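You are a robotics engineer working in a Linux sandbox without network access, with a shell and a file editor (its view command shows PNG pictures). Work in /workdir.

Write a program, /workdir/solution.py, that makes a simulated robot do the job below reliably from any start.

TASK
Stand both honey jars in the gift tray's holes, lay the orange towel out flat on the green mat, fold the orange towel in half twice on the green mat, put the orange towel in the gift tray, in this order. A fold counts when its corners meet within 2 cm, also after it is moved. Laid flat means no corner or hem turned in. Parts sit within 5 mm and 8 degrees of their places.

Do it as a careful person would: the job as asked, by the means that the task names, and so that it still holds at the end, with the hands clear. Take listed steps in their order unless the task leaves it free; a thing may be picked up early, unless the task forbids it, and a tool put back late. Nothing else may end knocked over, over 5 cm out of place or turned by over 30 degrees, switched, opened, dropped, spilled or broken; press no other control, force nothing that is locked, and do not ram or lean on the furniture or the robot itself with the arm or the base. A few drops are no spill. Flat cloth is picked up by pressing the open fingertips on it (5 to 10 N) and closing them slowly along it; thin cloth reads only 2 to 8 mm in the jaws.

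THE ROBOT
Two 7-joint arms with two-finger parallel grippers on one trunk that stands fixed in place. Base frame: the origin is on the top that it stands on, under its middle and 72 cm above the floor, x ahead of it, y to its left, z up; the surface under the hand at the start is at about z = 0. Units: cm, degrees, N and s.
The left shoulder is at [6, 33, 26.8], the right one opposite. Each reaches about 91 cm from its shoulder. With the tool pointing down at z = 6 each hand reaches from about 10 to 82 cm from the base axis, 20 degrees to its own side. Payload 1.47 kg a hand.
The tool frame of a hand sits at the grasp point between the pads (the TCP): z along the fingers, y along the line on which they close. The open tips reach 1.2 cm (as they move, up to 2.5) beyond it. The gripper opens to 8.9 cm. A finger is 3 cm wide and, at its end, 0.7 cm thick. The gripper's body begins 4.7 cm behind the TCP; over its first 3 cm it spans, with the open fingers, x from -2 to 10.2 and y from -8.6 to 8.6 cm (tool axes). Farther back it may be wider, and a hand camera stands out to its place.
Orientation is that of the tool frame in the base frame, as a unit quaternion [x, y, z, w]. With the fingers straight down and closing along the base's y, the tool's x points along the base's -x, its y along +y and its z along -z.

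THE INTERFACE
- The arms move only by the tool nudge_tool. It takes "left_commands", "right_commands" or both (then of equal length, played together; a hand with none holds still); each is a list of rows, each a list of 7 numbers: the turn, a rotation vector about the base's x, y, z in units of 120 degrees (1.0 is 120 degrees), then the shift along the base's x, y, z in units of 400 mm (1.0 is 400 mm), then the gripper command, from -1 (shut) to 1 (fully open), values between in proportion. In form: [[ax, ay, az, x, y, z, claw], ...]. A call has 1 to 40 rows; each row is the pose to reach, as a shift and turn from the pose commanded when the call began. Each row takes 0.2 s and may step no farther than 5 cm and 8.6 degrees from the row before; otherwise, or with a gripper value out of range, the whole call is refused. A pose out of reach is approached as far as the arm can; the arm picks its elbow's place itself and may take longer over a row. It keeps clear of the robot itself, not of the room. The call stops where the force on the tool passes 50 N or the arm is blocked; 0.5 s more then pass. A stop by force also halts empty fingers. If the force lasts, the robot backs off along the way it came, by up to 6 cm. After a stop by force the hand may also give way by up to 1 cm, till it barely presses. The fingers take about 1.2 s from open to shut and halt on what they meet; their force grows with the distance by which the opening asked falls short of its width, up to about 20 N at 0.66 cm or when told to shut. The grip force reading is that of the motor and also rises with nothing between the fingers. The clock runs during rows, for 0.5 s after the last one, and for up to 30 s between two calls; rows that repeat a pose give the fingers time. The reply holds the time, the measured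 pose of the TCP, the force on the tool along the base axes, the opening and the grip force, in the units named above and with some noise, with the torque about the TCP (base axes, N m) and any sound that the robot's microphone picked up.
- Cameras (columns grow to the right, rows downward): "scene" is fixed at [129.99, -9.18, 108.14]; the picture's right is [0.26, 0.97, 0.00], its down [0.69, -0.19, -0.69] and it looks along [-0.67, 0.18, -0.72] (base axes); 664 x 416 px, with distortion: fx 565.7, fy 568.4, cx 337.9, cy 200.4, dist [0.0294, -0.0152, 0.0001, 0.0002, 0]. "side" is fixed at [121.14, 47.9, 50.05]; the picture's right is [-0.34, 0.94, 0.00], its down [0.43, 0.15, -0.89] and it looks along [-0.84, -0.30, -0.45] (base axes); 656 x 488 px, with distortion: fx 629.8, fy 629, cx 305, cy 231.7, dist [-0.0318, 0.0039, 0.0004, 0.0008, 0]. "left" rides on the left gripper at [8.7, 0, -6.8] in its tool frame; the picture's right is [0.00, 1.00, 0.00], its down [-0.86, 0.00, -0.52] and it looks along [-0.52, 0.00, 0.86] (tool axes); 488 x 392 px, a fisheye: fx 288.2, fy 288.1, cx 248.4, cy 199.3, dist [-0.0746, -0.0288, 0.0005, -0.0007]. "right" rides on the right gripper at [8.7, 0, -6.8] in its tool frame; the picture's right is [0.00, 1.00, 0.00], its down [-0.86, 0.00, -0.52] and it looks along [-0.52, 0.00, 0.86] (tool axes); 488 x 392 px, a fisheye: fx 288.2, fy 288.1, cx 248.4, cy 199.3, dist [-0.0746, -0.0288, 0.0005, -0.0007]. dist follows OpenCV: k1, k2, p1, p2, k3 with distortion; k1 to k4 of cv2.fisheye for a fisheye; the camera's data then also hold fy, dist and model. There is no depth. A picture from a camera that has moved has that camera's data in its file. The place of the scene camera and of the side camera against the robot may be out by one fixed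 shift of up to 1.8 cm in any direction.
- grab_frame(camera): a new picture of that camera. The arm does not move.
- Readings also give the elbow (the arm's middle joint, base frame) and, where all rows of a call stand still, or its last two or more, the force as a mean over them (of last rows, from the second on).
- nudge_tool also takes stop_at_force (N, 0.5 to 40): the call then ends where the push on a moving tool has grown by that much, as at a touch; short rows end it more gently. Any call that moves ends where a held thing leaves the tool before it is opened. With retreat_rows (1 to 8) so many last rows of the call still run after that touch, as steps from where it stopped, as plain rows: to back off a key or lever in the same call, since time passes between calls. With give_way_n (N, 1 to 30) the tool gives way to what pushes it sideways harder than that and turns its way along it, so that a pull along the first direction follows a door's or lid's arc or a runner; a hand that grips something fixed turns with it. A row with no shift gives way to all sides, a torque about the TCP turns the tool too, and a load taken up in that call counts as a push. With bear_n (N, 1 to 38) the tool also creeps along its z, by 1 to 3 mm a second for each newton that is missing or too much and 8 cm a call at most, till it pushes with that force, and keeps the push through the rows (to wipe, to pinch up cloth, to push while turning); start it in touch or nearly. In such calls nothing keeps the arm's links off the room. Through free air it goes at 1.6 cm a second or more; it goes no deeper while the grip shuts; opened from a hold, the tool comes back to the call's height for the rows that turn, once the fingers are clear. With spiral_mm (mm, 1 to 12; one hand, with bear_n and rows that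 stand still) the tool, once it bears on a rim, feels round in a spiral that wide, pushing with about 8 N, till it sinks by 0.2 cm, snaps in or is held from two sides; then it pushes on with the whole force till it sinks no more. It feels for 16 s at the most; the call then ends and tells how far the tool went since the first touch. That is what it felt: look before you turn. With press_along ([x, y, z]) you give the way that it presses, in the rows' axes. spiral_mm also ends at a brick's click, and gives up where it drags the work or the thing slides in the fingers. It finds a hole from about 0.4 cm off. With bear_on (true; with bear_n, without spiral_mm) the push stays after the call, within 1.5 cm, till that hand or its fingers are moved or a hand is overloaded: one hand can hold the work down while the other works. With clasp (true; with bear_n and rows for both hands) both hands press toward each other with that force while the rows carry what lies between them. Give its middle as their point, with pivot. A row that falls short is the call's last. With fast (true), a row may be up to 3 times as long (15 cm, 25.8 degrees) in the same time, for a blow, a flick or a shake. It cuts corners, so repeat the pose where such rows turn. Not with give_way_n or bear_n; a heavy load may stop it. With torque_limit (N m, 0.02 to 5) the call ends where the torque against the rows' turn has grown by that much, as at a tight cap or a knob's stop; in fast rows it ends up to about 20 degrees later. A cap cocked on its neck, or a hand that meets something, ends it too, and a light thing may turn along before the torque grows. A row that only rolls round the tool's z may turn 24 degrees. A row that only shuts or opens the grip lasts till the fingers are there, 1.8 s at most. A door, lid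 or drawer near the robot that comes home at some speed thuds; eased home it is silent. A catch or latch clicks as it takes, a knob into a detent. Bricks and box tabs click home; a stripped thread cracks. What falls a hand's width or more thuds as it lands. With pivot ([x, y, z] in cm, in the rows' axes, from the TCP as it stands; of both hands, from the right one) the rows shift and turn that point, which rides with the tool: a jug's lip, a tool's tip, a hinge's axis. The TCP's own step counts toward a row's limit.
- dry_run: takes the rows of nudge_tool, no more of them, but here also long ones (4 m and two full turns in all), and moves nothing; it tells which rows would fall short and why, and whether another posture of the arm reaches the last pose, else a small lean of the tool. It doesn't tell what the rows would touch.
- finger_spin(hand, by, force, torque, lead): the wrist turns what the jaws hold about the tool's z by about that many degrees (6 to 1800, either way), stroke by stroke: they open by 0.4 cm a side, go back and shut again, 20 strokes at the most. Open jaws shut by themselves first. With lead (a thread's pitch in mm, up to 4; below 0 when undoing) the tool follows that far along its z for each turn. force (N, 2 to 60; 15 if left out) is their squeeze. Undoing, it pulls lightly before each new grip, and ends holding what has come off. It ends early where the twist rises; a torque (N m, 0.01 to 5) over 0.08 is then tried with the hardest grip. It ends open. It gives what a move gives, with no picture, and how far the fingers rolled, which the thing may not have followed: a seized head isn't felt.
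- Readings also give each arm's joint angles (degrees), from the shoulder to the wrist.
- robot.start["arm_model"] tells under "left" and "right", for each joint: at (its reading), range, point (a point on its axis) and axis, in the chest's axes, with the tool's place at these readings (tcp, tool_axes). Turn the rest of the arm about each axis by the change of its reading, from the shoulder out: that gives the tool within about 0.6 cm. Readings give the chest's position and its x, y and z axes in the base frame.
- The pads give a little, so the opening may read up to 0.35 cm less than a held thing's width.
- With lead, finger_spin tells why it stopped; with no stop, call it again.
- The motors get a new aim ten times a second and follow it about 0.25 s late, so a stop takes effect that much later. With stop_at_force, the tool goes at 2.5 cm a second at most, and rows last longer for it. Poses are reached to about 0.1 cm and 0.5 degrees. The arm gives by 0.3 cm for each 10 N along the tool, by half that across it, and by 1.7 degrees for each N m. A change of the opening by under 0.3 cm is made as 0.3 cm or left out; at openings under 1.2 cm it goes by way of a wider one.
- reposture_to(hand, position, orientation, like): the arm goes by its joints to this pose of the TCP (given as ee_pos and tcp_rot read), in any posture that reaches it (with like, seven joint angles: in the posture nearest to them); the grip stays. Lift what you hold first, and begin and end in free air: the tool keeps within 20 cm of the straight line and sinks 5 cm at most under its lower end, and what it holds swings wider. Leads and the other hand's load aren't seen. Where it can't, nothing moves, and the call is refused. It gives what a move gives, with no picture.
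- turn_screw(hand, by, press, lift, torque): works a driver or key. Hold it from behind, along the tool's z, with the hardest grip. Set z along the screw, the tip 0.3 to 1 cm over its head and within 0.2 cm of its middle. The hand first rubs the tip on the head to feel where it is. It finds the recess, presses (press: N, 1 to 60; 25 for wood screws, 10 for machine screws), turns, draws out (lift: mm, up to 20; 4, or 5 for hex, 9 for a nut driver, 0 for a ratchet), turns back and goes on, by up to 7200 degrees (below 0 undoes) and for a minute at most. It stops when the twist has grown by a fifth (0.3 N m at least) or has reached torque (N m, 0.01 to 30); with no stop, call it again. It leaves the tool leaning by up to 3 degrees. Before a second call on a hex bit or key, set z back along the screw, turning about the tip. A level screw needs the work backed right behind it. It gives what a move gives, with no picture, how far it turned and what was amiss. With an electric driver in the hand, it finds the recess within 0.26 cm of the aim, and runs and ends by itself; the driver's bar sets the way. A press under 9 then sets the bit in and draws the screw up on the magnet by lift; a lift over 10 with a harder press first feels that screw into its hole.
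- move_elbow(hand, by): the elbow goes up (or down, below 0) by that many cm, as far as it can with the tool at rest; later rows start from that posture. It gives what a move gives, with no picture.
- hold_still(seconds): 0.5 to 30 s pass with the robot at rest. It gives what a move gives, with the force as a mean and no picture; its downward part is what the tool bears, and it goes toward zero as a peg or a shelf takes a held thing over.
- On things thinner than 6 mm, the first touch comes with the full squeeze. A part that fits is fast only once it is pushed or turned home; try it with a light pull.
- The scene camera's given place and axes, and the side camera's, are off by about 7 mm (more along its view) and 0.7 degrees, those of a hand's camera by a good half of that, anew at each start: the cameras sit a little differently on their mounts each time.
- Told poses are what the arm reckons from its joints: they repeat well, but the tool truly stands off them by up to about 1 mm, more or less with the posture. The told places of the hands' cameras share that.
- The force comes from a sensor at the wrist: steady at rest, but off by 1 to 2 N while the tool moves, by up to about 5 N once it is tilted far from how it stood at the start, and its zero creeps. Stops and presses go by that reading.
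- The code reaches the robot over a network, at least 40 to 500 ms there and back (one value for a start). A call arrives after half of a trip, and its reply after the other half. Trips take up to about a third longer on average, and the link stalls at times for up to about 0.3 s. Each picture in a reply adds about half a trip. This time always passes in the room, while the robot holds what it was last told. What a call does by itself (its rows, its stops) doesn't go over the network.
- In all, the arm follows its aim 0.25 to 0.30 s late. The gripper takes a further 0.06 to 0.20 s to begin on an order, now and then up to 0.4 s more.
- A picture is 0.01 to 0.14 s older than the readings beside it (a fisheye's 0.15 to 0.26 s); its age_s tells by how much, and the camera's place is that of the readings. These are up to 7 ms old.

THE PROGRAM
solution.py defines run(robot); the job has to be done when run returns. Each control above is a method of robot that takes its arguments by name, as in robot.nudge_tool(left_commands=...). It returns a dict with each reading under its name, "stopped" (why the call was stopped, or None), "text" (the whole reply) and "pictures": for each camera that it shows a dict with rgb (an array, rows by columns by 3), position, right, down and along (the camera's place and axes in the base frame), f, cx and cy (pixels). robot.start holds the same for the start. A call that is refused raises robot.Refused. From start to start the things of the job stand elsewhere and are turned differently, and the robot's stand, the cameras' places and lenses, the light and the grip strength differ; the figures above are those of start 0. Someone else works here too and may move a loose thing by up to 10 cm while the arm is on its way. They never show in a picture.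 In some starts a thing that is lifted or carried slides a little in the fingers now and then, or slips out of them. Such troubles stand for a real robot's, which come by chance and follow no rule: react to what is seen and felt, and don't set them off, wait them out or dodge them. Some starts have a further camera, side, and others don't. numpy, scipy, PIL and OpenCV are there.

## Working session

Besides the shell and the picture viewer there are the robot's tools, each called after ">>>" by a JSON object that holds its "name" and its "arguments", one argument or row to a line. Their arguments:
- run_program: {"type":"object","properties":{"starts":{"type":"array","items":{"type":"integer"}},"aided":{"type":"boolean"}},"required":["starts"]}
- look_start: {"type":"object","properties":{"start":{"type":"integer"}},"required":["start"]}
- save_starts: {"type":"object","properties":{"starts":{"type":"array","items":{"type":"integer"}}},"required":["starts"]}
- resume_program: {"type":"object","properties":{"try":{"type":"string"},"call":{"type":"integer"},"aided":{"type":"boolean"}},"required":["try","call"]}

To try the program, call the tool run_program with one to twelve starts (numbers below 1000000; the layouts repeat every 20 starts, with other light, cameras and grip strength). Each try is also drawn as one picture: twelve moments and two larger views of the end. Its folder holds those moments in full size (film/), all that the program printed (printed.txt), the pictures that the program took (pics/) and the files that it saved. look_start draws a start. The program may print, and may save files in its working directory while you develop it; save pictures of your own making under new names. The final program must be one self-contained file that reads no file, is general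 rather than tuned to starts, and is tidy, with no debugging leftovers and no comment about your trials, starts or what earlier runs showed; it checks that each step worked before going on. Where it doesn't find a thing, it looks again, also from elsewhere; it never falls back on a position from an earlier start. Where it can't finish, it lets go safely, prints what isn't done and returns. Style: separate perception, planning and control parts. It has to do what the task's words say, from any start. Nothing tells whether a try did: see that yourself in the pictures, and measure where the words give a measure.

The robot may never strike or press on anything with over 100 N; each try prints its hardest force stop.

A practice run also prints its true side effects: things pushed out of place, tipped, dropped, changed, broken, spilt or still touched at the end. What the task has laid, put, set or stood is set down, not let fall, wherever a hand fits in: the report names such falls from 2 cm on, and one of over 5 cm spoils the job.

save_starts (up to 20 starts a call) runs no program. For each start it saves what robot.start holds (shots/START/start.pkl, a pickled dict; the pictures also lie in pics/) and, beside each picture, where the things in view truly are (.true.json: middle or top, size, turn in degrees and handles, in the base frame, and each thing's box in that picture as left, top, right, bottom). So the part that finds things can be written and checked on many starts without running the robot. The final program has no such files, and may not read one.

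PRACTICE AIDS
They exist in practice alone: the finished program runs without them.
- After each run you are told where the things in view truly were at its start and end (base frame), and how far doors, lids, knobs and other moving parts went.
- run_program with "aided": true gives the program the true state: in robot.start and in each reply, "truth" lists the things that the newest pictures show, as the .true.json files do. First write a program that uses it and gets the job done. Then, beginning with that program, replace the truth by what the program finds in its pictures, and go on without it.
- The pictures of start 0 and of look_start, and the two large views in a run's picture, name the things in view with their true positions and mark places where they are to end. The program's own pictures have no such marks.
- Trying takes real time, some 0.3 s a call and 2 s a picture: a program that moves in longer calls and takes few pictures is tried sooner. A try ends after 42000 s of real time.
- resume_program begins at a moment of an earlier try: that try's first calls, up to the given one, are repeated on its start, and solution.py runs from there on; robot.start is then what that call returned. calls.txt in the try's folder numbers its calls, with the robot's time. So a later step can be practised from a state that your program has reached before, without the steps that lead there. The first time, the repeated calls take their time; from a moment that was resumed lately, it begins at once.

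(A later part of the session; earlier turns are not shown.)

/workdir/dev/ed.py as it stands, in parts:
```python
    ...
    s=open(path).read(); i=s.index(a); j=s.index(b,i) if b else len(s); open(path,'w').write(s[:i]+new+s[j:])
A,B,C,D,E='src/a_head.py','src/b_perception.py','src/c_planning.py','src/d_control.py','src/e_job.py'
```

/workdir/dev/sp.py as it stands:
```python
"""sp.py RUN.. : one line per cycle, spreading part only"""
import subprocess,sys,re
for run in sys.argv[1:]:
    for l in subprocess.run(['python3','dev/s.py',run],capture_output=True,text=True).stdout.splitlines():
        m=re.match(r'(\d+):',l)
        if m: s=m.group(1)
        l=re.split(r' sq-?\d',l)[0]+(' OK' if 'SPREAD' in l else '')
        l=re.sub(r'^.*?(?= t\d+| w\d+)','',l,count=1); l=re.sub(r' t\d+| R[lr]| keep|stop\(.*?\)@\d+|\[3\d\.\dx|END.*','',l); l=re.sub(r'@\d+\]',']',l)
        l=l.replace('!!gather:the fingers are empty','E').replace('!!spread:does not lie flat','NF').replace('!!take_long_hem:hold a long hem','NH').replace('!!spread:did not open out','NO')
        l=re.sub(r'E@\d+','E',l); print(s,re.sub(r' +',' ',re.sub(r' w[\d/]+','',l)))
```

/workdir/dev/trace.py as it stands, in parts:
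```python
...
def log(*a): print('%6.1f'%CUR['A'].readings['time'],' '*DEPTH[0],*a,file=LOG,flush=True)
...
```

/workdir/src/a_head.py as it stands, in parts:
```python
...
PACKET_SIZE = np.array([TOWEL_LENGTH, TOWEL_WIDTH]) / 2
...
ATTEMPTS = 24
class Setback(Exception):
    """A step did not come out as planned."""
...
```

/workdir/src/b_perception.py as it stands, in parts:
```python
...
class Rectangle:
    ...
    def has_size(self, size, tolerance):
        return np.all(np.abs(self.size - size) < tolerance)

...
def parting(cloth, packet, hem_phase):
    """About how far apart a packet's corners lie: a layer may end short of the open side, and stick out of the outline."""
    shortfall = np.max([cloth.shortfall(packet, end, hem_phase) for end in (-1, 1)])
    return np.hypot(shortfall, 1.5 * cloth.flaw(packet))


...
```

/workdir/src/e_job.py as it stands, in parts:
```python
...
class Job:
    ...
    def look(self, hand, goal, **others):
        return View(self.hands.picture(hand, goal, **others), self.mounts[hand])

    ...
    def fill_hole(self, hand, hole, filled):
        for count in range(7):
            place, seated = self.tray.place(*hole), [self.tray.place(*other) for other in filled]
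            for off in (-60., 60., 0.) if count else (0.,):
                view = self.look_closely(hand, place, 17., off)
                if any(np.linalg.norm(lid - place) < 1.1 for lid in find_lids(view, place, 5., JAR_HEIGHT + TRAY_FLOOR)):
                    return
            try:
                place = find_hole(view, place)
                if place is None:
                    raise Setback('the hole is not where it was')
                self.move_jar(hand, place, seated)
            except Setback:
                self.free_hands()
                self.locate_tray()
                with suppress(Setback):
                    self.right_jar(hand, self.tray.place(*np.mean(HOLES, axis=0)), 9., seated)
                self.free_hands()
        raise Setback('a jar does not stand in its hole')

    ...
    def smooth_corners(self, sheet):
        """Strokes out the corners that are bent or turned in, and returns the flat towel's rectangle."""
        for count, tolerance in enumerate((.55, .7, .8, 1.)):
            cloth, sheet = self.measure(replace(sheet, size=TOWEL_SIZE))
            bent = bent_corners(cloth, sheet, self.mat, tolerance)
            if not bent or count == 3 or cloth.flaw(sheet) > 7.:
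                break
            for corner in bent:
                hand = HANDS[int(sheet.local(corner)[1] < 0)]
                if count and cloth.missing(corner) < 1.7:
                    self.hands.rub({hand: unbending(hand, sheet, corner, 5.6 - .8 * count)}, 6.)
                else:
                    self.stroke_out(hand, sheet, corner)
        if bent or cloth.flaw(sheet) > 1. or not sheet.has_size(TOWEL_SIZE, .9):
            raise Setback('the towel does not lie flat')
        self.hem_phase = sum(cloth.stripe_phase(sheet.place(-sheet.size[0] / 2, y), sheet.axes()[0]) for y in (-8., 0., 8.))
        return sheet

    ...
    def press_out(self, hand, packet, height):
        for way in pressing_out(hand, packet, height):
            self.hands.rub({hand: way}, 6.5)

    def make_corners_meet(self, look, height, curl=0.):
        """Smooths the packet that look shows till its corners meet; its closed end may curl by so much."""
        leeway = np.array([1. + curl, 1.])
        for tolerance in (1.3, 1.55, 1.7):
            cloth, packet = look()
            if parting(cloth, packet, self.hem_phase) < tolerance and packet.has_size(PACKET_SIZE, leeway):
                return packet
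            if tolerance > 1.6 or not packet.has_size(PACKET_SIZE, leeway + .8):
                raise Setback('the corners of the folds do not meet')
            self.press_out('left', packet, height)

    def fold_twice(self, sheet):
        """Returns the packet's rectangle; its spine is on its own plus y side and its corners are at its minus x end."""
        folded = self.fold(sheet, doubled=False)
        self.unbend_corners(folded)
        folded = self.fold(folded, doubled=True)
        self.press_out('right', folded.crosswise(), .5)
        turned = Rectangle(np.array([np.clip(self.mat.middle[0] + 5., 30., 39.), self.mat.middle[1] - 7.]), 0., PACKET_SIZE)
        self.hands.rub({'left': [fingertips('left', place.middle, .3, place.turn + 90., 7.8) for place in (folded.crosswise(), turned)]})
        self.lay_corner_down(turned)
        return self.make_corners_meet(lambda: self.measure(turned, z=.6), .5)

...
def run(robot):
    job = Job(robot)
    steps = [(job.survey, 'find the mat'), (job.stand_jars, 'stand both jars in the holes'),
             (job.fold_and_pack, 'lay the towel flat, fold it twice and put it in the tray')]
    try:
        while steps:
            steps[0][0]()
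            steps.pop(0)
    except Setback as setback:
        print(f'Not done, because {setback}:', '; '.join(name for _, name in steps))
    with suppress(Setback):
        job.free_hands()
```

```bash
cd /workdir; cat dev/build.sh; cat dev/x4.py; cat dev/trace.py; cat dev/fd.py; python3 dev/fd.py 139 141
```

```text
#!/bin/bash
# usage: build.sh [dev files...]
cd /workdir; cat src/[a-e]_*.py "$@" > solution.py; python3 -m pyflakes solution.py 2>/dev/null; python3 -c "import solution"
LIMIT=1300
_recover=Job.recover
def recover(s,**k):
    if s.hands.readings['time']>LIMIT: raise Setback('dev limit')
    CUR['cycle']=CUR.get('cycle',0)+1; _recover(s,**k); log('note |')
Job.recover=recover


# ---- development tracing
import functools, os, time, traceback
LOG=open('log.txt','w'); DEPTH=[0]; CUR={}
np.set_printoptions(precision=1,suppress=True,linewidth=250)
def log(*a): print('%6.1f'%CUR['A'].readings['time'],' '*DEPTH[0],*a,file=LOG,flush=True)
def things():
    T=CUR['A'].readings.get('truth') or []
    return T['things'] if isinstance(T,dict) else T
def tw():
    t=[t for t in things() if 'towel' in t['name']]
    return t[0] if t else None
def tws():
    t=tw()
    if not t: return ''
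    c=np.array(t['own_corners']); d=lambda i,j:round(float(np.linalg.norm(c[i]-c[j])),1)
    return 'C%s o%.2f top%.1f d%s'.replace('d%s','d%s m'+str(t['centre'][:2]).replace(' ',''))%(str(c.tolist()).replace(' ',''),t['lies_open'],t['top_z'],str([d(0,1),d(1,2),d(2,3),d(3,0),d(0,2),d(1,3)]).replace(' ',''))
def hs():
    L=CUR['A'].readings
    return ' '.join('%s%s w%.2f'%(h[0],str(np.round(L[h+'_ee_pos'],1).tolist()).replace(' ',''),L[h+'_grip_width']) for h in HANDS)
def fmt(r):
    if isinstance(r,Rectangle): return 'R(%s %.1f %s %.1f)'%(r.middle,r.turn,r.size,r.skew)
    if isinstance(r,(float,np.floating)): return '%.2f'%r
    if isinstance(r,(tuple,list)): return ' '.join(fmt(x) for x in r)
    if isinstance(r,np.ndarray): return str(r)
    return '' if r is None or not isinstance(r,(str,int,bool,np.bool_)) else str(r)
def trace(cls,name,state=True):
    f=getattr(cls,name)
    @functools.wraps(f)
    def g(*a,**k):
        DEPTH[0]+=1
        try: r=f(*a,**k)
        except Setback as e:
            DEPTH[0]-=1
            if not getattr(e,'told',0): log('!!',name,str(e)[:200],hs(),tws()); e.told=1
            raise
        DEPTH[0]-=1
        log(name,fmt(r),*((hs(),tws()) if state else ()))
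        return r
    setattr(cls,name,g)
_init=Arms.__init__
def init(s,robot): CUR['A']=s; CUR['n']=0; _init(s,robot)
Arms.__init__=init
_follow=Arms.follow
def follow(s,ways,*a,**k):
    r=_follow(s,ways,*a,**k)
    if r and 'stop_at_force' not in k: log('   stop:',r[:110],hs(),'goal',*[w[-1] for w in ways.values()],*[np.round(s.readings[h+'_joint angles']).astype(int) for h in ways])
    return r
Arms.follow=follow
for n in ('gather','stretch','let_go','stroke','take_jar','seat_jar'): trace(Hands,n)
for n in ('rectangle','flaw','sides','shortfall'): trace(Silhouette,n,False)
trace(Silhouette,'tip')
for n in ('survey','locate_tray','locate_heap','loose_jars','fill_hole','move_jar','take_long_hem','trail','stroke_out','right_jar'): trace(Job,n,False)
for n in ('spread','lift_middle','fold','pack','take_spine','fold_twice','press_out','unbend_corners','lay_corner_down','square_up','keep_towel_in','free_hands'): trace(Job,n)
import json
DATA=open('data.jsonl','w')
def rec(tag,**k):
    t=tw(); A=CUR['A']
    d=dict(tag=tag,t=A.readings['time'],cycle=CUR.get('cycle'),C=t and t['own_corners'],open=t and t['lies_open'],top=t and t['top_z'],
           tips={h:np.round(A.tips(h),2).tolist() for h in HANDS},w={h:A.width(h) for h in HANDS},**k)
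    print(json.dumps(d,default=lambda o:[*np.round(o.middle,2),round(o.turn,2),*np.round(o.size,2),round(o.skew,2)] if isinstance(o,Rectangle) else np.round(o,3).tolist()),file=DATA,flush=True)
def after(cls,name,fn):
    f=getattr(cls,name)
    def g(*a,**k):
        r=f(*a,**k); fn(r,*a,**k); return r
    setattr(cls,name,g)
after(Hands,'gather',lambda r,*a,**k: rec('gather'))
after(Hands,'carry',lambda r,*a,**k: rec('carry'))
after(Silhouette,'rectangle',lambda r,s,size: rec('rect',R=r,flaw=Silhouette.flaw.__wrapped__(s,r),size=size,miss=[s.missing(c) for c in r.corners()],pic=CUR.get('pic')))
for n in ('spread','fold','pack'): after(Job,n,lambda r,*a,n=n,**k: rec(n,R=r))
_sb=stripe_bearing
def stripe_bearing(*a): r=_sb(*a); log('stripes','%.0f'%r); return r
after(Job,'survey',lambda r,J: log('brink',J.brink-J.mat.middle[0]))
def jars(): return [t for t in things() if 'jar' in t['name']]
S=int(os.getcwd().split('start')[-1]) if 'start' in os.getcwd() else 0
after(Silhouette,'sides',lambda r,s,sheet,end: rec('sides',sides=r,R=sheet,end=end,pic=CUR.get('pic')))
after(Job,'lift_middle',lambda r,*a: rec('lift',ok=bool(r)))
import pickle
KEEP='/workdir/keep/'+os.path.basename(os.getcwd())
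_jinit=Job.__init__
def jinit(s,r): CUR['J']=s; os.makedirs(KEEP,exist_ok=True); _jinit(s,r)
Job.__init__=jinit
def keep(r,H,hand):
    J=CUR.get('J')
    if not J or J.mat is None: return
    CUR['pt']=max(round(H.readings['time'],1),CUR.get('pt',0)+.1); CUR['pic']=n='%s/%06.1f'%(KEEP,CUR['pt']); cv2.imwrite(n+'.jpg',r['rgb'][:,:,::-1],[1,97,cv2.IMWRITE_JPEG_SAMPLING_FACTOR,cv2.IMWRITE_JPEG_SAMPLING_FACTOR_444])
    pickle.dump(dict(cam={k:v for k,v in r.items() if k!='rgb'},hand=hand,mounts=J.mounts,mat=vars(J.mat),tray=J.tray and vars(J.tray),brink=J.brink,aim=H.aim,call=CUR['n'],truth=things()),open(n+'.pkl','wb'))
after(Hands,'snapshot',keep)
after(Arms,'call',lambda *a,**k: CUR.update(n=CUR['n']+1))
_run=run
def run(robot):
    try: _run(robot)
    except Exception: traceback.print_exc(file=LOG); LOG.flush(); raise
    log('END',hs(),tws(),'cpu',round(time.process_time()))

_rep=Arms.reposture
def rep(s,h,g): log('reposture',h,np.round(s.readings[h+'_joint angles']).astype(int)); _rep(s,h,g)
Arms.reposture=rep
_fj=fit_jar
def fit_jar(v,*a):
    r=_fj(v,*a)
    if len(v)>1: log('lying',fmt(r),[(t['centre'],t['tilt']) for t in jars() if np.linalg.norm(a[0]-t['centre'][:2])<12])
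    return r

_ch=corner_height
def corner_height(*a): r=_ch(*a); log('height','%.2f'%r,tws()); return r
_ub=unbending
def unbending(*a): log('unbending',a[2],*a[3:]); return _ub(*a)
_fo=finger_offset
def finger_offset(v,t,*a): r=_fo(v,t,*a); log('offset %.2f tips %.2f %.2f %.2f'%(r,*t)); return r
after(Job,'reach_exactly',lambda r,J,G,c,a: log('exact',*['%.2f'%((J.hands.tips(h)[:2]-G[h][:2])@a) for h in HANDS],'aim',*['%.2f'%((J.hands.aim[h][:2]-G[h][:2])@a) for h in HANDS],tws()))
"""fd.py RUN.. : fold part per cycle: true corner distances"""
import sys,re,glob,json,numpy as np
for run in sys.argv[1:]:
  for f in sorted(glob.glob(f'/workdir/runs/{run}_start*/log.txt')):
    out=None
    for l in open(f):
        w=l.split()
        if len(w)<2: continue
        m=re.search(r'C(\[\[.*?\]\])',l); C=np.array(json.loads(m.group(1))) if m else np.zeros((4,3))
        D=max(np.linalg.norm(a-b) for a in C for b in C); D1=max(np.linalg.norm(C[0]-C[3]),np.linalg.norm(C[1]-C[2]))
        if w[1]=='spread': out=[f.split('start')[1].split('/')[0],w[0][:-2].rjust(4)]; n=0; sf=[]
        if out is None: continue
        if w[1]=='fold': n+=1; out.append('F1 %.1f'%D1 if n==1 else 'F2 %.1f'%D)
        elif w[1]=='unbend_corners': out.append('>%.1f'%D1)
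        elif w[1]=='offset': out.append('o'+w[2])
        elif w[1]=='gather' and n==1: out.append('w'+'/'.join(x[:4] for x in re.findall(r' w(-?[\d.]+)',l)))
        elif w[1]=='press_out': out.append('pr%.1f'%D)
        elif w[1]=='height': out.append('h%.1f(%.1f)'%(float(w[2]),D))
        elif w[1]=='shortfall': sf+=[float(x) for x in w[2:4]]
        elif w[1]=='flaw' and sf: out.append('[%.1f]'%np.hypot(max(sf),1.5*float(w[2]))); sf=[]
        elif w[1]=='take_spine': out.append('| clamp')
        elif w[1]=='let_go' and '| clamp' in out: out.append('tray%.1f'%D)
        elif w[1]=='pack': print(*out,'DONE %.1f'%D); out=None
        elif w[1]=='!!' and w[2]!='gather': print(*out,'!!',' '.join(w[2:]).split(' l[')[0][-40:]); out=None
        elif w[1] in('note','END'): print(*out,'!!'); out=None
200  406 F1 0.7 >0.6 w0.47/0.47 F2 1.2 pr1.1 [1.0] | clamp tray1.2 [0.9] DONE 1.2
201  373 F1 0.7 >0.6 w0.44/0.44 F2 2.5 pr1.3 [1.2] | clamp tray1.3 [1.0] DONE 1.3
202  660 F1 1.1 >0.3 w0.45/0.35 F2 1.6 pr1.5 [1.5] pr1.5 [1.4] | clamp tray1.2 [1.3] pr1.3 [1.3] DONE 1.3
205  346 F1 0.7 >0.6 w0.36/0.47 F2 1.3 pr1.0 [1.2] | clamp tray1.5 [1.7] pr1.4 [1.3] DONE 1.4
207  558 F1 2.2 >1.2 w0.36/0.48 F2 1.9 pr2.1 [1.1] | clamp tray2.6 [1.1] DONE 2.6
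209  418 F1 0.8 >0.3 w0.36/0.48 F2 2.3 pr2.2 [2.0] pr2.0 [1.9] pr1.5 [1.6] | clamp tray2.8 [2.7] pr2.6 [2.3] pr2.4 [2.1] !! ack the corners of the folds do not meet
209 1912 F1 2.9 >1.2 w0.36/0.48 F2 2.4 pr1.8 [1.5] pr2.0 [1.4] | clamp tray2.1 [3.7] pr1.7 [0.8] DONE 1.7
211  612 F1 0.7 >0.6 w0.40/0.47 F2 2.6 pr1.6 [1.5] pr1.3 [1.4] | clamp tray1.3 [1.1] DONE 1.3
213  329 F1 0.7 >0.6 w0.48/0.45 F2 2.5 pr1.3 [1.5] pr1.3 [1.5] | clamp tray1.0 [2.4] pr0.9 [2.3] pr0.8 [2.3] !! ack the corners of the folds do not meet
213 1155 F1 2.1 >0.6 w0.59/0.25 w0.59/1.04 w0.64/1.12 !! fold the towel does not come up evenly
213 1772 F1 0.8 >0.9 w0.39/0.45 w0.39/0.48 F2 4.0 pr3.6 [2.8] pr3.3 [2.4] pr3.3 [2.2] !! ice the corners of the folds do not meet
214  337 F1 0.9 >1.0 w0.43/0.49 F2 1.2 pr1.0 [1.4] pr1.0 [1.4] | clamp tray1.1 [1.1] DONE 1.1
217  420 F1 0.8 >0.3 w0.36/0.64 F2 1.1 pr1.0 [1.0] | clamp tray0.9 [0.8] DONE 0.9
219  303 F1 0.9 >0.5 w0.45/0.53 F2 1.1 pr1.2 [1.2] | clamp tray0.9 [0.7] DONE 0.9
203  375 F1 0.7 >0.6 w0.40/0.53 F2 1.6 pr1.2 h1.1(1.3) [1.3] | clamp tray1.2 [1.1] DONE 1.2
204  413 F1 1.1 >0.8 w0.36/0.36 w0.61/1.20 w0.61/1.05 !! fold the towel does not come up evenly
204  906 F1 0.6 >0.3 w0.40/0.44 F2 2.7 pr2.6 h0.6(2.6) [2.1] pr2.3 [1.9] pr2.0 [1.6] | clamp tray1.7 [4.3] pr2.1 [1.7] pr1.9 [4.1] !! ack the corners of the folds do not meet
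204 1569 F1 0.4 >0.5 w0.36/0.44 F2 2.6 pr2.4 h1.1(2.4) [2.0] pr2.1 [1.7] pr2.0 [1.6] | clamp tray1.6 [2.2] pr1.6 [0.8] DONE 1.6
208  334 F1 0.5 >0.4 w0.60/0.28 w0.40/1.24 w0.64/1.12 !! fold the towel does not come up evenly
208  748 F1 0.9 >0.9 w0.52/0.48 F2 1.5 pr1.4 h1.3(1.4) h0.8(0.7) [1.0] | clamp tray0.9 [1.4] pr1.0 [1.3] DONE 1.0
210  676 F1 1.0 >0.8 w0.43/0.24 w0.41/0.41 w0.55/0.41 F2 2.9 pr2.9 h1.4(2.8) h0.4(2.7) [1.7] pr2.8 [1.9] pr2.8 [2.3] !! ice the corners of the folds do not meet
210 1417 F1 0.8 >0.8 w0.41/0.36 !! fold the corners of the fold do not meet
212  338 F1 0.8 >0.6 w0.43/0.49 w0.40/0.49 w0.40/1.25 !! fold the towel does not come up evenly
212 1153 F1 1.7 >1.4 w0.49/0.59 w0.40/0.53 w0.53/1.12 !! fold the towel does not come up evenly
215  713 F1 2.0 >1.3 w0.41/0.44 F2 3.0 pr2.1 h0.9(2.1) [2.1] pr1.6 [1.5] | clamp tray1.3 [1.3] pr1.1 [1.2] DONE 1.1
218  453 F1 0.6 >0.6 w0.35/0.59 F2 1.2 pr1.0 h1.3(1.6) h0.5(1.6) [1.6] pr0.8 [1.2] | clamp tray0.6 [1.2] DONE 0.6
227  506 F1 1.0 >1.6 w0.23/0.44 w0.44/1.20 w0.44/1.23 !! fold the towel does not come up evenly
229  576 F1 2.1 >0.5 w0.40/0.44 F2 2.3 pr1.5 h1.1(1.6) [1.6] pr1.4 [1.4] | clamp tray1.4 [1.3] DONE 1.4
236  824 F1 0.5 >0.3 w0.40/0.60 F2 1.2 pr1.6 h1.2(1.6) h0.8(1.1) [1.3] pr1.2 [1.3] | clamp tray1.0 [1.1] DONE 1.0
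```

```bash
cd /workdir; python3 dev/sp.py 139 141 | cut -c1-230; ls runs | tail -30; ls runs/141_start203
```

```text
200  tr S44 S36 42.4 f1.0 o0.87] 43.1 f0.4 o0.99] 43.1 f0.4 o1.00] 43.6 f0.4 o0.98] OK
201  E tr S47 S40 42.7 f0.6 o0.92] 43.1 f0.6 o0.99] 43.1 f0.4 o0.99] 43.5 f0.4 o1.00] OK
202  tr S47 !!stretch:the fingers are empty@331 
202  tr S39 tr S45 S36 [20.3x42.1 f1.4 o0.80] 43.0 f0.8 o0.99] 43.3 f0.4 o0.99] OK
205  tr !!take_long_hem:the fingers are empty@168 
205  S41 S35 42.4 f0.8 o0.86] 43.2 f0.6 o0.99] 43.3 f0.4 o0.99] OK
207  tr S47 S37 [22.1x43.0 f2.0 o0.78] 43.1 f3.4 o0.95] 43.0 f3.4 o0.95] 43.0 f3.4 o0.95] NF@366 
207  S44 S35 [22.4x43.0 f1.0 o0.85] 42.6 f0.5 o0.97] 42.8 f0.6 o0.98] OK
209  tr S47 S36 41.8 f1.0 o0.77] 43.0 f1.5 o0.99] 43.2 f0.9 o0.99] 43.5 f0.7 o0.99] OK
209  !!trail:where it should be@889 
209  tr tr tr S46 S38 41.9 f2.1 o0.85] 43.2 f2.0 o0.98] 43.0 f1.2 o0.96] 43.0 f1.3 o0.96] NF@1275 
209  S37 tr S42 S33 42.3 f1.4 o0.85] 43.2 f1.9 o0.98] 43.3 f1.1 o0.97] 43.4 f1.2 o0.97] NF@1603 
209  E E S45 S36 42.1 f1.1 o0.81] 43.1 f1.4 o0.99] 42.9 f1.2 o0.96] 43.3 f0.7 o0.96] 43.6 f0.6 o0.99] OK
211  tr S47 S40 42.8 f0.6 o0.92] 43.2 f0.6 o0.99] 43.3 f0.5 o0.99] 43.5 f0.5 o0.99] OK
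213  tr S47 S40 42.7 f0.6 o0.81] 43.0 f0.6 o0.97] 43.1 f0.5 o0.97] 43.4 f0.5 o0.98] OK
213  tr S47 E E S35 42.8 f0.8 o0.88] 43.2 f0.9 o1.00] 43.4 f0.8 o1.00] 43.2 f1.1 o0.97] NF@943 
213  S47 S38 43.2 f0.5 o0.87] 43.0 f1.4 o0.99] 43.4 f0.5 o0.98] 43.2 f0.3 o0.98] OK
213  S47 !!take_long_hem:the fingers are empty@1461 
213  tr tr S46 E S39 42.8 f1.0 o0.75] 43.2 f0.7 o0.99] 43.4 f0.5 o0.98] 43.4 f0.3 o0.99] OK
214  tr S47 S40 42.8 f0.5 o0.93] 43.3 f0.5 o0.98] 43.2 f0.4 o0.98] 43.6 f0.4 o1.00] OK
216  tr S47 S36 43.0 f1.3 o0.74] 40.0 f2.8 o0.86] NF@308 
216  S47 S39 43.0 f3.1 o0.77] 43.0 f3.1 o0.97] 43.1 f3.1 o0.97] NF@507 
216  S45 S41 !!spread:where it should be@649 
216  tr S39 tr S43 S37 [22.3x43.0 f0.6 o0.80] 43.0 f1.3 o0.96] 43.1 f0.8 o0.98] 43.2 f0.8 o0.98] NF@954 
216  S47 S42 NH@1088 
216  S43 S28 NH@1188 
216  tr tr E E E 
216  E E S46 S38 43.0 f0.7 o0.76] 43.0 f0.6 o0.96] 43.0 f0.5 o0.97] 43.0 f0.5 o0.97] NF@1594 
216  S47 S35 [25.6x43.0 f0.6 o0.88] 43.0 f1.2 o0.97] 43.2 f1.4 o0.97] 43.2 f1.3 o0.98] NF@1802 
216  E E S46 S26 NH@1989 
216  S41 S35 !!spread:where it should be@2093 
217  E tr S46 S36 43.0 f1.5 o0.83] 43.0 f0.6 o0.97] 42.9 f0.6 o0.98] 43.0 f0.6 o0.98] 42.6 f0.5 o0.97] 42.9 f0.5 o0.98] OK
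219  tr S47 S33 [22.1x42.3 f0.9 o0.86] 43.0 f0.5 o0.99] OK
203  tr S47 S40 42.6 f0.6 o0.90] 43.1 f0.6 o0.99] iron iron 43.2 f0.4 o1.00] 43.6 f0.3 o1.00] OK
204  tr !!take_long_hem:thing left the tool@161 
204  tr S47 S37 42.6 f0.9 o0.87] 43.2 f1.0 o1.00] iron 43.3 f0.5 o1.00] 43.5 f0.3 o1.00] OK
204  tr tr S47 S38 43.2 f0.5 o0.86] 43.4 f0.8 o0.99] iron 43.4 f0.5 o0.98] OK
204  tr S40 E E S34 39.4 f2.0 o0.63] 42.6 f0.6 o0.97] iron 43.1 f0.7 o0.97] 43.2 f0.5 o0.98] OK
206  tr S45 S29 NH@287 
206  S47 E E S37 42.8 f1.3 o0.90] 43.1 f1.4 o0.98] iron iron iron 43.4 f1.5 o0.98] iron 43.3 f1.5 o0.98] iron 43.4 f1.5 o0.98] NF@589 
206  S38 tr !!stretch:the fingers are empty@769 
206  tr S39 tr S47 S36 35.1 f2.0 o0.65] NO@1031 
206  tr tr S38 tr S44 S34 [19.4x30.4 f1.8 o0.48] NO@1338 
208  tr S47 S40 42.6 f0.6 o0.90] 43.1 f0.6 o0.98] iron 43.2 f0.6 o0.99] 43.4 f0.4 o1.00] OK
208  S47 S36 [23.6x40.8 f1.5 o0.71] 42.9 f0.7 o0.98] iron 43.4 f0.6 o0.98] OK
210  tr S47 S37 42.7 f1.4 o0.89] 43.3 f1.9 o0.98] iron iron iron 43.4 f1.0 o0.98] unb 43.5 f0.9 o0.99] unb 43.5 f1.0 o1.00] NF@453 
210  S47 S40 43.1 f1.0 o0.85] 43.3 f1.1 o0.99] iron iron 43.4 f0.4 o0.99] 43.4 f0.3 o0.99] OK
210  tr tr tr S47 S38 42.9 f0.8 o0.85] 43.1 f0.8 o0.98] iron iron 43.5 f0.3 o0.99] 43.4 f0.3 o0.98] OK
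212  tr S47 S37 42.6 f1.4 o0.86] 43.2 f0.8 o0.99] iron iron 43.4 f0.4 o0.99] 43.6 f0.4 o0.99] OK
212  tr tr tr tr !!take_long_hem:not get opposite corners@779 
212  S46 S35 42.0 f1.3 o0.74] [28.8x43.0 f1.0 o0.89] iron [28.7x43.1 f0.7 o0.89] NF@926 
212  S47 S40 43.0 f0.9 o0.85] 43.4 f0.9 o0.99] iron iron iron 43.6 f0.4 o1.00] 43.6 f0.4 o0.99] OK
215  tr E !!take_long_hem:the fingers are empty@241 
215  E S47 S36 42.7 f2.3 o0.88] 43.1 f1.1 o0.99] iron 43.3 f0.9 o1.00] unb 43.3 f0.9 o1.00] unb 43.3 f0.9 o1.00] NF@467 
215  S47 S39 43.1 f0.6 o0.87] 43.1 f0.8 o0.98] iron iron iron 43.4 f0.3 o0.99] 43.5 f0.3 o0.99] OK
218  tr S47 S40 42.6 f1.7 o0.81] 43.3 f0.7 o0.98] iron iron 43.1 f0.7 o0.98] 43.6 f0.5 o1.00] OK
227  tr S44 S35 43.0 f1.1 o0.79] 42.8 f1.0 o0.97] iron iron 42.7 f1.0 o0.97] 43.1 f0.6 o0.99] 43.4 f0.5 o0.99] OK
227  tr tr S47 S38 [22.9x43.0 f2.6 o0.88] 43.2 f2.7 o0.97] NF@1068 
227  S42 S38 [14.9x43.0 f7.4 o0.47] [20.9x36.9 f10.4 o0.49] NF@1247 
227  tr S42 S38 43.0 f1.1 o0.63] 43.1 f1.3 o0.78] iron iron 18.4 f9.9 o0.62] NF@1533 
229  tr S39 tr S39 S36 [23.5x40.0 f2.7 o0.63] 39.9 f2.1 o0.90] NF@369 
229  S45 S35 [21.6x42.3 f1.3 o0.89] 43.1 f1.1 o0.98] iron 43.2 f0.6 o0.98] 43.2 f0.6 o0.97] OK
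236  E E E 
236  S45 S42 NH@383 
236  tr tr S47 S37 [22.6x43.0 f1.6 o0.89] 43.3 f4.6 o0.95] NF@622 
236  S46 S36 [22.5x43.0 f0.3 o0.86] 43.2 f0.8 o0.98] iron 43.2 f0.8 o0.99] OK
237  tr S45 S35 43.0 f0.3 o0.65] 36.5 f2.5 o0.82] NF@349 
237  tr S45 !!take_long_hem:the fingers are empty@545 
237  tr S41 !!take_long_hem:the fingers are empty@676 
237  tr S42 E S34 [21.2x43.0 f1.2 o0.80] 43.1 f1.3 o0.97] iron iron 43.1 f1.3 o0.98] unb 43.3 f1.3 o0.99] unb 43.4 f1.3 o0.99] NF@985 
237  S47 S39 43.0 f0.6 o0.83] 42.9 f2.6 o0.96] iron 43.0 f2.4 o0.97] NF@1193 
237  S47 S35 [21.8x43.0 f1.3 o0.84] 43.3 f1.2 o0.97] iron iron 43.2 f1.2 o0.98] unb 43.5 f1.3 o0.99] unb 43.4 f1.3 o0.99] NF@1477 
138_start194
138_start196
138_start197
138_start198
139_start200
139_start201
139_start202
139_start205
139_start207
139_start209
139_start211
139_start213
139_start214
139_start216
139_start217
139_start219
140_start207
141_start203
141_start204
141_start206
141_start208
141_start210
141_start212
141_start215
141_start218
141_start227
141_start229
141_start236
141_start237
143_start212
calls.txt
data.jsonl
film
film.png
log.txt
pics
printed.txt
solution.py
```

```bash
cd /workdir; cat runs/141_start203/printed.txt; ls runs/141_start203/pics | head -8; nproc
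```

```text
000_left.json
000_left.png
000_right.json
000_right.png
000_scene.json
000_scene.png
000_side.json
000_side.png
2
```

```bash
cd /workdir; cat > dev/nf.py <<'E'
"""nf.py RUN.. : corners at the end of cycles that did not lie flat"""
import sys,re,glob,json,numpy as np
for run in sys.argv[1:]:
  for f in sorted(glob.glob(f'/workdir/runs/{run}_start*/log.txt')):
    T=[float(l.split()[0]) for l in open(f) if 'does not lie flat' in l]
    D=[json.loads(l) for l in open(f.replace('log.txt','data.jsonl'))]
    for t in T:
        R=[d for d in D if d['tag']=='rect' and d['t']<=t+.1]
        d=R[-1]; r=d['R']; C=np.array(d['C']); m=np.array(r[:2])
        a=np.radians(r[2]); ax=np.array([[np.cos(a),np.sin(a)],[-np.sin(a+np.radians(r[5])),np.cos(a+np.radians(r[5]))]])
        out=[]
        for n,s,mi in zip(('nR','fR','fL','nL'),((-1,-1),(1,-1),(1,1),(-1,1)),d['miss']):
            p=m+(np.array(r[3:5])/2*s)@ax; c=C[np.argmin(np.linalg.norm(C[:,:2]-p,axis=1))]
            out.append('%s m%.1f d%.1f z%.1f'%(n,mi,np.linalg.norm(c[:2]-p),c[2]))
        print(f.split('/')[-2],d['pic'].split('/')[-1],'%.0fx%.0f f%.1f'%(*r[3:5],d['flaw']),' | '.join(out))
E
python3 dev/nf.py 117 138 139 141
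```

```text
117_start167 1402.6 31x43 f2.2 nR m3.1 d5.6 z0.1 | fR m0.5 d0.5 z0.1 | fL m1.8 d0.6 z0.9 | nL m0.1 d0.7 z1.3
117_start167 1586.5 31x43 f1.3 nR m1.5 d1.7 z0.8 | fR m0.1 d0.5 z0.9 | fL m0.8 d0.7 z0.4 | nL m0.8 d0.6 z0.1
117_start169 0373.2 31x39 f0.9 nR m0.4 d0.6 z0.5 | fR m1.2 d1.0 z0.1 | fL m0.1 d3.4 z0.3 | nL m0.1 d4.6 z0.8
117_start169 0686.5 32x40 f1.4 nR m0.6 d0.5 z0.1 | fR m0.7 d0.8 z0.1 | fL m0.4 d2.9 z0.8 | nL m1.3 d7.3 z0.6
117_start169 1540.1 31x43 f0.9 nR m0.2 d0.2 z0.4 | fR m0.5 d0.4 z0.1 | fL m1.9 d0.6 z0.1 | nL m3.8 d7.0 z0.1
117_start173 0518.0 31x43 f1.0 nR m0.4 d0.2 z0.3 | fR m0.1 d0.1 z0.1 | fL m0.3 d0.5 z0.2 | nL m1.2 d2.7 z0.1
117_start175 1111.7 31x43 f1.7 nR m0.1 d0.2 z0.1 | fR m0.3 d0.2 z0.1 | fL m2.1 d2.3 z0.5 | nL m0.6 d0.9 z0.5
117_start179 0297.0 31x39 f2.1 nR m1.0 d1.3 z0.5 | fR m0.5 d1.3 z0.1 | fL m0.4 d2.4 z0.1 | nL m0.5 d5.6 z1.6
138_start180 0358.2 31x43 f3.0 nR m0.2 d0.2 z0.1 | fR m0.3 d0.5 z0.1 | fL m0.1 d0.2 z0.6 | nL m3.9 d7.7 z0.1
138_start180 0625.5 31x43 f2.4 nR m0.4 d0.5 z0.4 | fR m3.4 d6.3 z0.5 | fL m0.5 d0.7 z0.1 | nL m2.1 d4.4 z0.1
138_start184 0512.7 32x39 f1.9 nR m0.4 d0.6 z0.2 | fR m0.6 d0.6 z0.1 | fL m0.6 d2.2 z1.7 | nL m1.3 d5.8 z0.1
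138_start187 0792.1 29x43 f8.8 nR m9.7 d11.3 z0.5 | fR m0.3 d1.8 z0.1 | fL m1.3 d1.4 z1.2 | nL m9.3 d19.3 z2.3
139_start207 0366.2 31x43 f3.4 nR m0.4 d0.3 z0.1 | fR m0.3 d0.3 z0.4 | fL m2.8 d1.7 z0.1 | nL m4.5 d10.0 z0.3
139_start209 1275.0 31x43 f1.3 nR m0.4 d0.8 z1.2 | fR m0.1 d0.4 z0.3 | fL m0.5 d0.8 z0.1 | nL m1.2 d2.6 z2.3
139_start209 1603.7 31x43 f1.2 nR m1.5 d2.5 z0.1 | fR m0.1 d0.6 z0.1 | fL m0.1 d0.5 z0.3 | nL m0.3 d0.6 z0.5
139_start213 0943.2 31x43 f1.1 nR m0.2 d0.3 z0.1 | fR m0.2 d0.3 z0.1 | fL m0.2 d0.1 z0.1 | nL m1.2 d1.3 z0.1
139_start216 0308.6 32x40 f2.8 nR m0.4 d2.9 z0.1 | fR m3.4 d3.4 z0.1 | fL m2.7 d1.4 z0.8 | nL m2.4 d3.0 z0.1
139_start216 0507.7 31x43 f3.1 nR m0.6 d0.8 z0.8 | fR m0.4 d1.1 z1.8 | fL m0.8 d0.8 z0.1 | nL m3.6 d6.6 z0.1
139_start216 0954.2 31x43 f0.8 nR m1.1 d2.2 z2.1 | fR m0.1 d0.5 z0.9 | fL m2.7 d0.5 z0.1 | nL m0.5 d0.9 z1.0
139_start216 1594.7 31x43 f0.5 nR m0.6 d1.2 z1.5 | fR m0.4 d0.6 z0.1 | fL m2.1 d0.4 z0.1 | nL m0.6 d0.7 z0.1
139_start216 1802.1 31x43 f1.3 nR m1.5 d1.7 z0.1 | fR m0.2 d0.2 z1.0 | fL m1.9 d0.4 z0.6 | nL m0.5 d0.6 z0.1
141_start206 0589.8 31x43 f1.5 nR m0.3 d0.3 z0.1 | fR m0.1 d0.3 z0.2 | fL m0.4 d0.5 z0.1 | nL m1.9 d3.9 z0.1
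141_start210 0453.6 31x44 f1.0 nR m0.1 d0.1 z0.1 | fR m0.1 d0.1 z0.1 | fL m0.3 d0.7 z0.6 | nL m1.2 d2.2 z0.1
141_start212 0926.3 29x43 f0.7 nR m0.3 d1.5 z0.1 | fR m0.4 d0.5 z0.7 | fL m0.4 d0.3 z0.1 | nL m0.1 d1.0 z0.1
141_start215 0467.3 31x43 f0.9 nR m0.4 d0.3 z0.1 | fR m1.1 d2.4 z0.1 | fL m0.4 d0.4 z0.1 | nL m0.4 d0.5 z0.1
141_start227 1068.7 31x43 f2.7 nR m1.2 d2.5 z2.5 | fR m0.2 d0.6 z0.7 | fL m1.1 d0.8 z0.1 | nL m3.5 d6.9 z0.1
141_start227 1247.8 21x37 f10.4 nR m17.1 d17.3 z0.1 | fR m0.7 d3.7 z0.1 | fL m0.3 d0.8 z0.3 | nL m2.4 d10.1 z0.1
141_start227 1533.1 35x18 f9.9 nR m1.3 d1.9 z1.2 | fR m0.3 d5.8 z-3.9 | fL m8.9 d10.8 z-19.7 | nL m0.4 d13.7 z0.8
141_start229 0369.9 31x40 f2.1 nR m3.0 d6.1 z0.1 | fR m0.5 d0.8 z0.1 | fL m0.1 d2.2 z0.3 | nL m0.5 d2.6 z1.7
141_start236 0622.7 31x43 f4.6 nR m0.7 d0.7 z0.1 | fR m0.4 d0.6 z0.4 | fL m1.1 d1.0 z0.7 | nL m6.4 d6.3 z0.1
141_start237 0349.5 32x36 f2.5 nR m0.3 d0.4 z0.1 | fR m6.1 d3.9 z-2.8 | fL m1.6 d1.6 z1.0 | nL m3.0 d12.6 z0.5
141_start237 0985.0 31x43 f1.3 nR m0.1 d0.1 z0.2 | fR m1.4 d2.6 z0.1 | fL m1.4 d0.3 z0.1 | nL m1.7 d1.8 z0.1
141_start237 1193.9 31x43 f2.4 nR m3.2 d3.6 z0.8 | fR m0.5 d0.4 z0.1 | fL m1.3 d0.8 z1.3 | nL m0.2 d0.3 z0.9
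141_start237 1477.0 31x43 f1.3 nR m0.6 d0.7 z0.1 | fR m1.1 d2.3 z0.1 | fL m1.3 d0.2 z0.6 | nL m1.6 d2.9 z0.1
```

```bash
cd /workdir; cat dev/ed.py; python3 - <<'E'
p='src/e_job.py'; s=open(p).read()
old=s[s.index("        for tolerance in (1.3, 1.55, 1.7):"):s.index("    def fold_twice")]
new='''        for count, tolerance in enumerate((1.3, 1.45, 1.5, 1.55, 1.6)):
            cloth, packet = look()
            if parting(cloth, packet, self.hem_phase) < tolerance and packet.has_size(PACKET_SIZE, leeway):
                return packet
            if count == 4 or not packet.has_size(PACKET_SIZE, leeway + .8):
                raise Setback('the corners of the folds do not meet')
            self.press_out('left', packet, height)

'''
s=s.replace(old,new)
s=s.replace('''            except Setback:
                if attempt == ATTEMPTS - 1:
                    raise
''','''            except Setback as setback:
                if attempt == ATTEMPTS - 1:
                    raise
                print(f'Starting the towel anew, because {setback}')
''')
open(p,'w').write(s)
E
sed -i 's/^LIMIT=.*/LIMIT=1500/' dev/x4.py; dev/build.sh dev/trace.py dev/x4.py; rm -rf /tmp/src144; cp -r src /tmp/src144; df -h /workdir | tail -1; du -sh runs keep
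```

```text
def sub(path,old,new,cnt=1):
    s=open(path).read(); assert s.count(old)>=1,(path,old[:60]); open(path,'w').write(s.replace(old,new,cnt))
def cut(path,a,b,new):
    s=open(path).read(); i=s.index(a); j=s.index(b,i) if b else len(s); open(path,'w').write(s[:i]+new+s[j:])
A,B,C,D,E='src/a_head.py','src/b_perception.py','src/c_planning.py','src/d_control.py','src/e_job.py'
/dev/vda        252G  5.6G   76G   7% /
3.1G	runs
474M	keep
```

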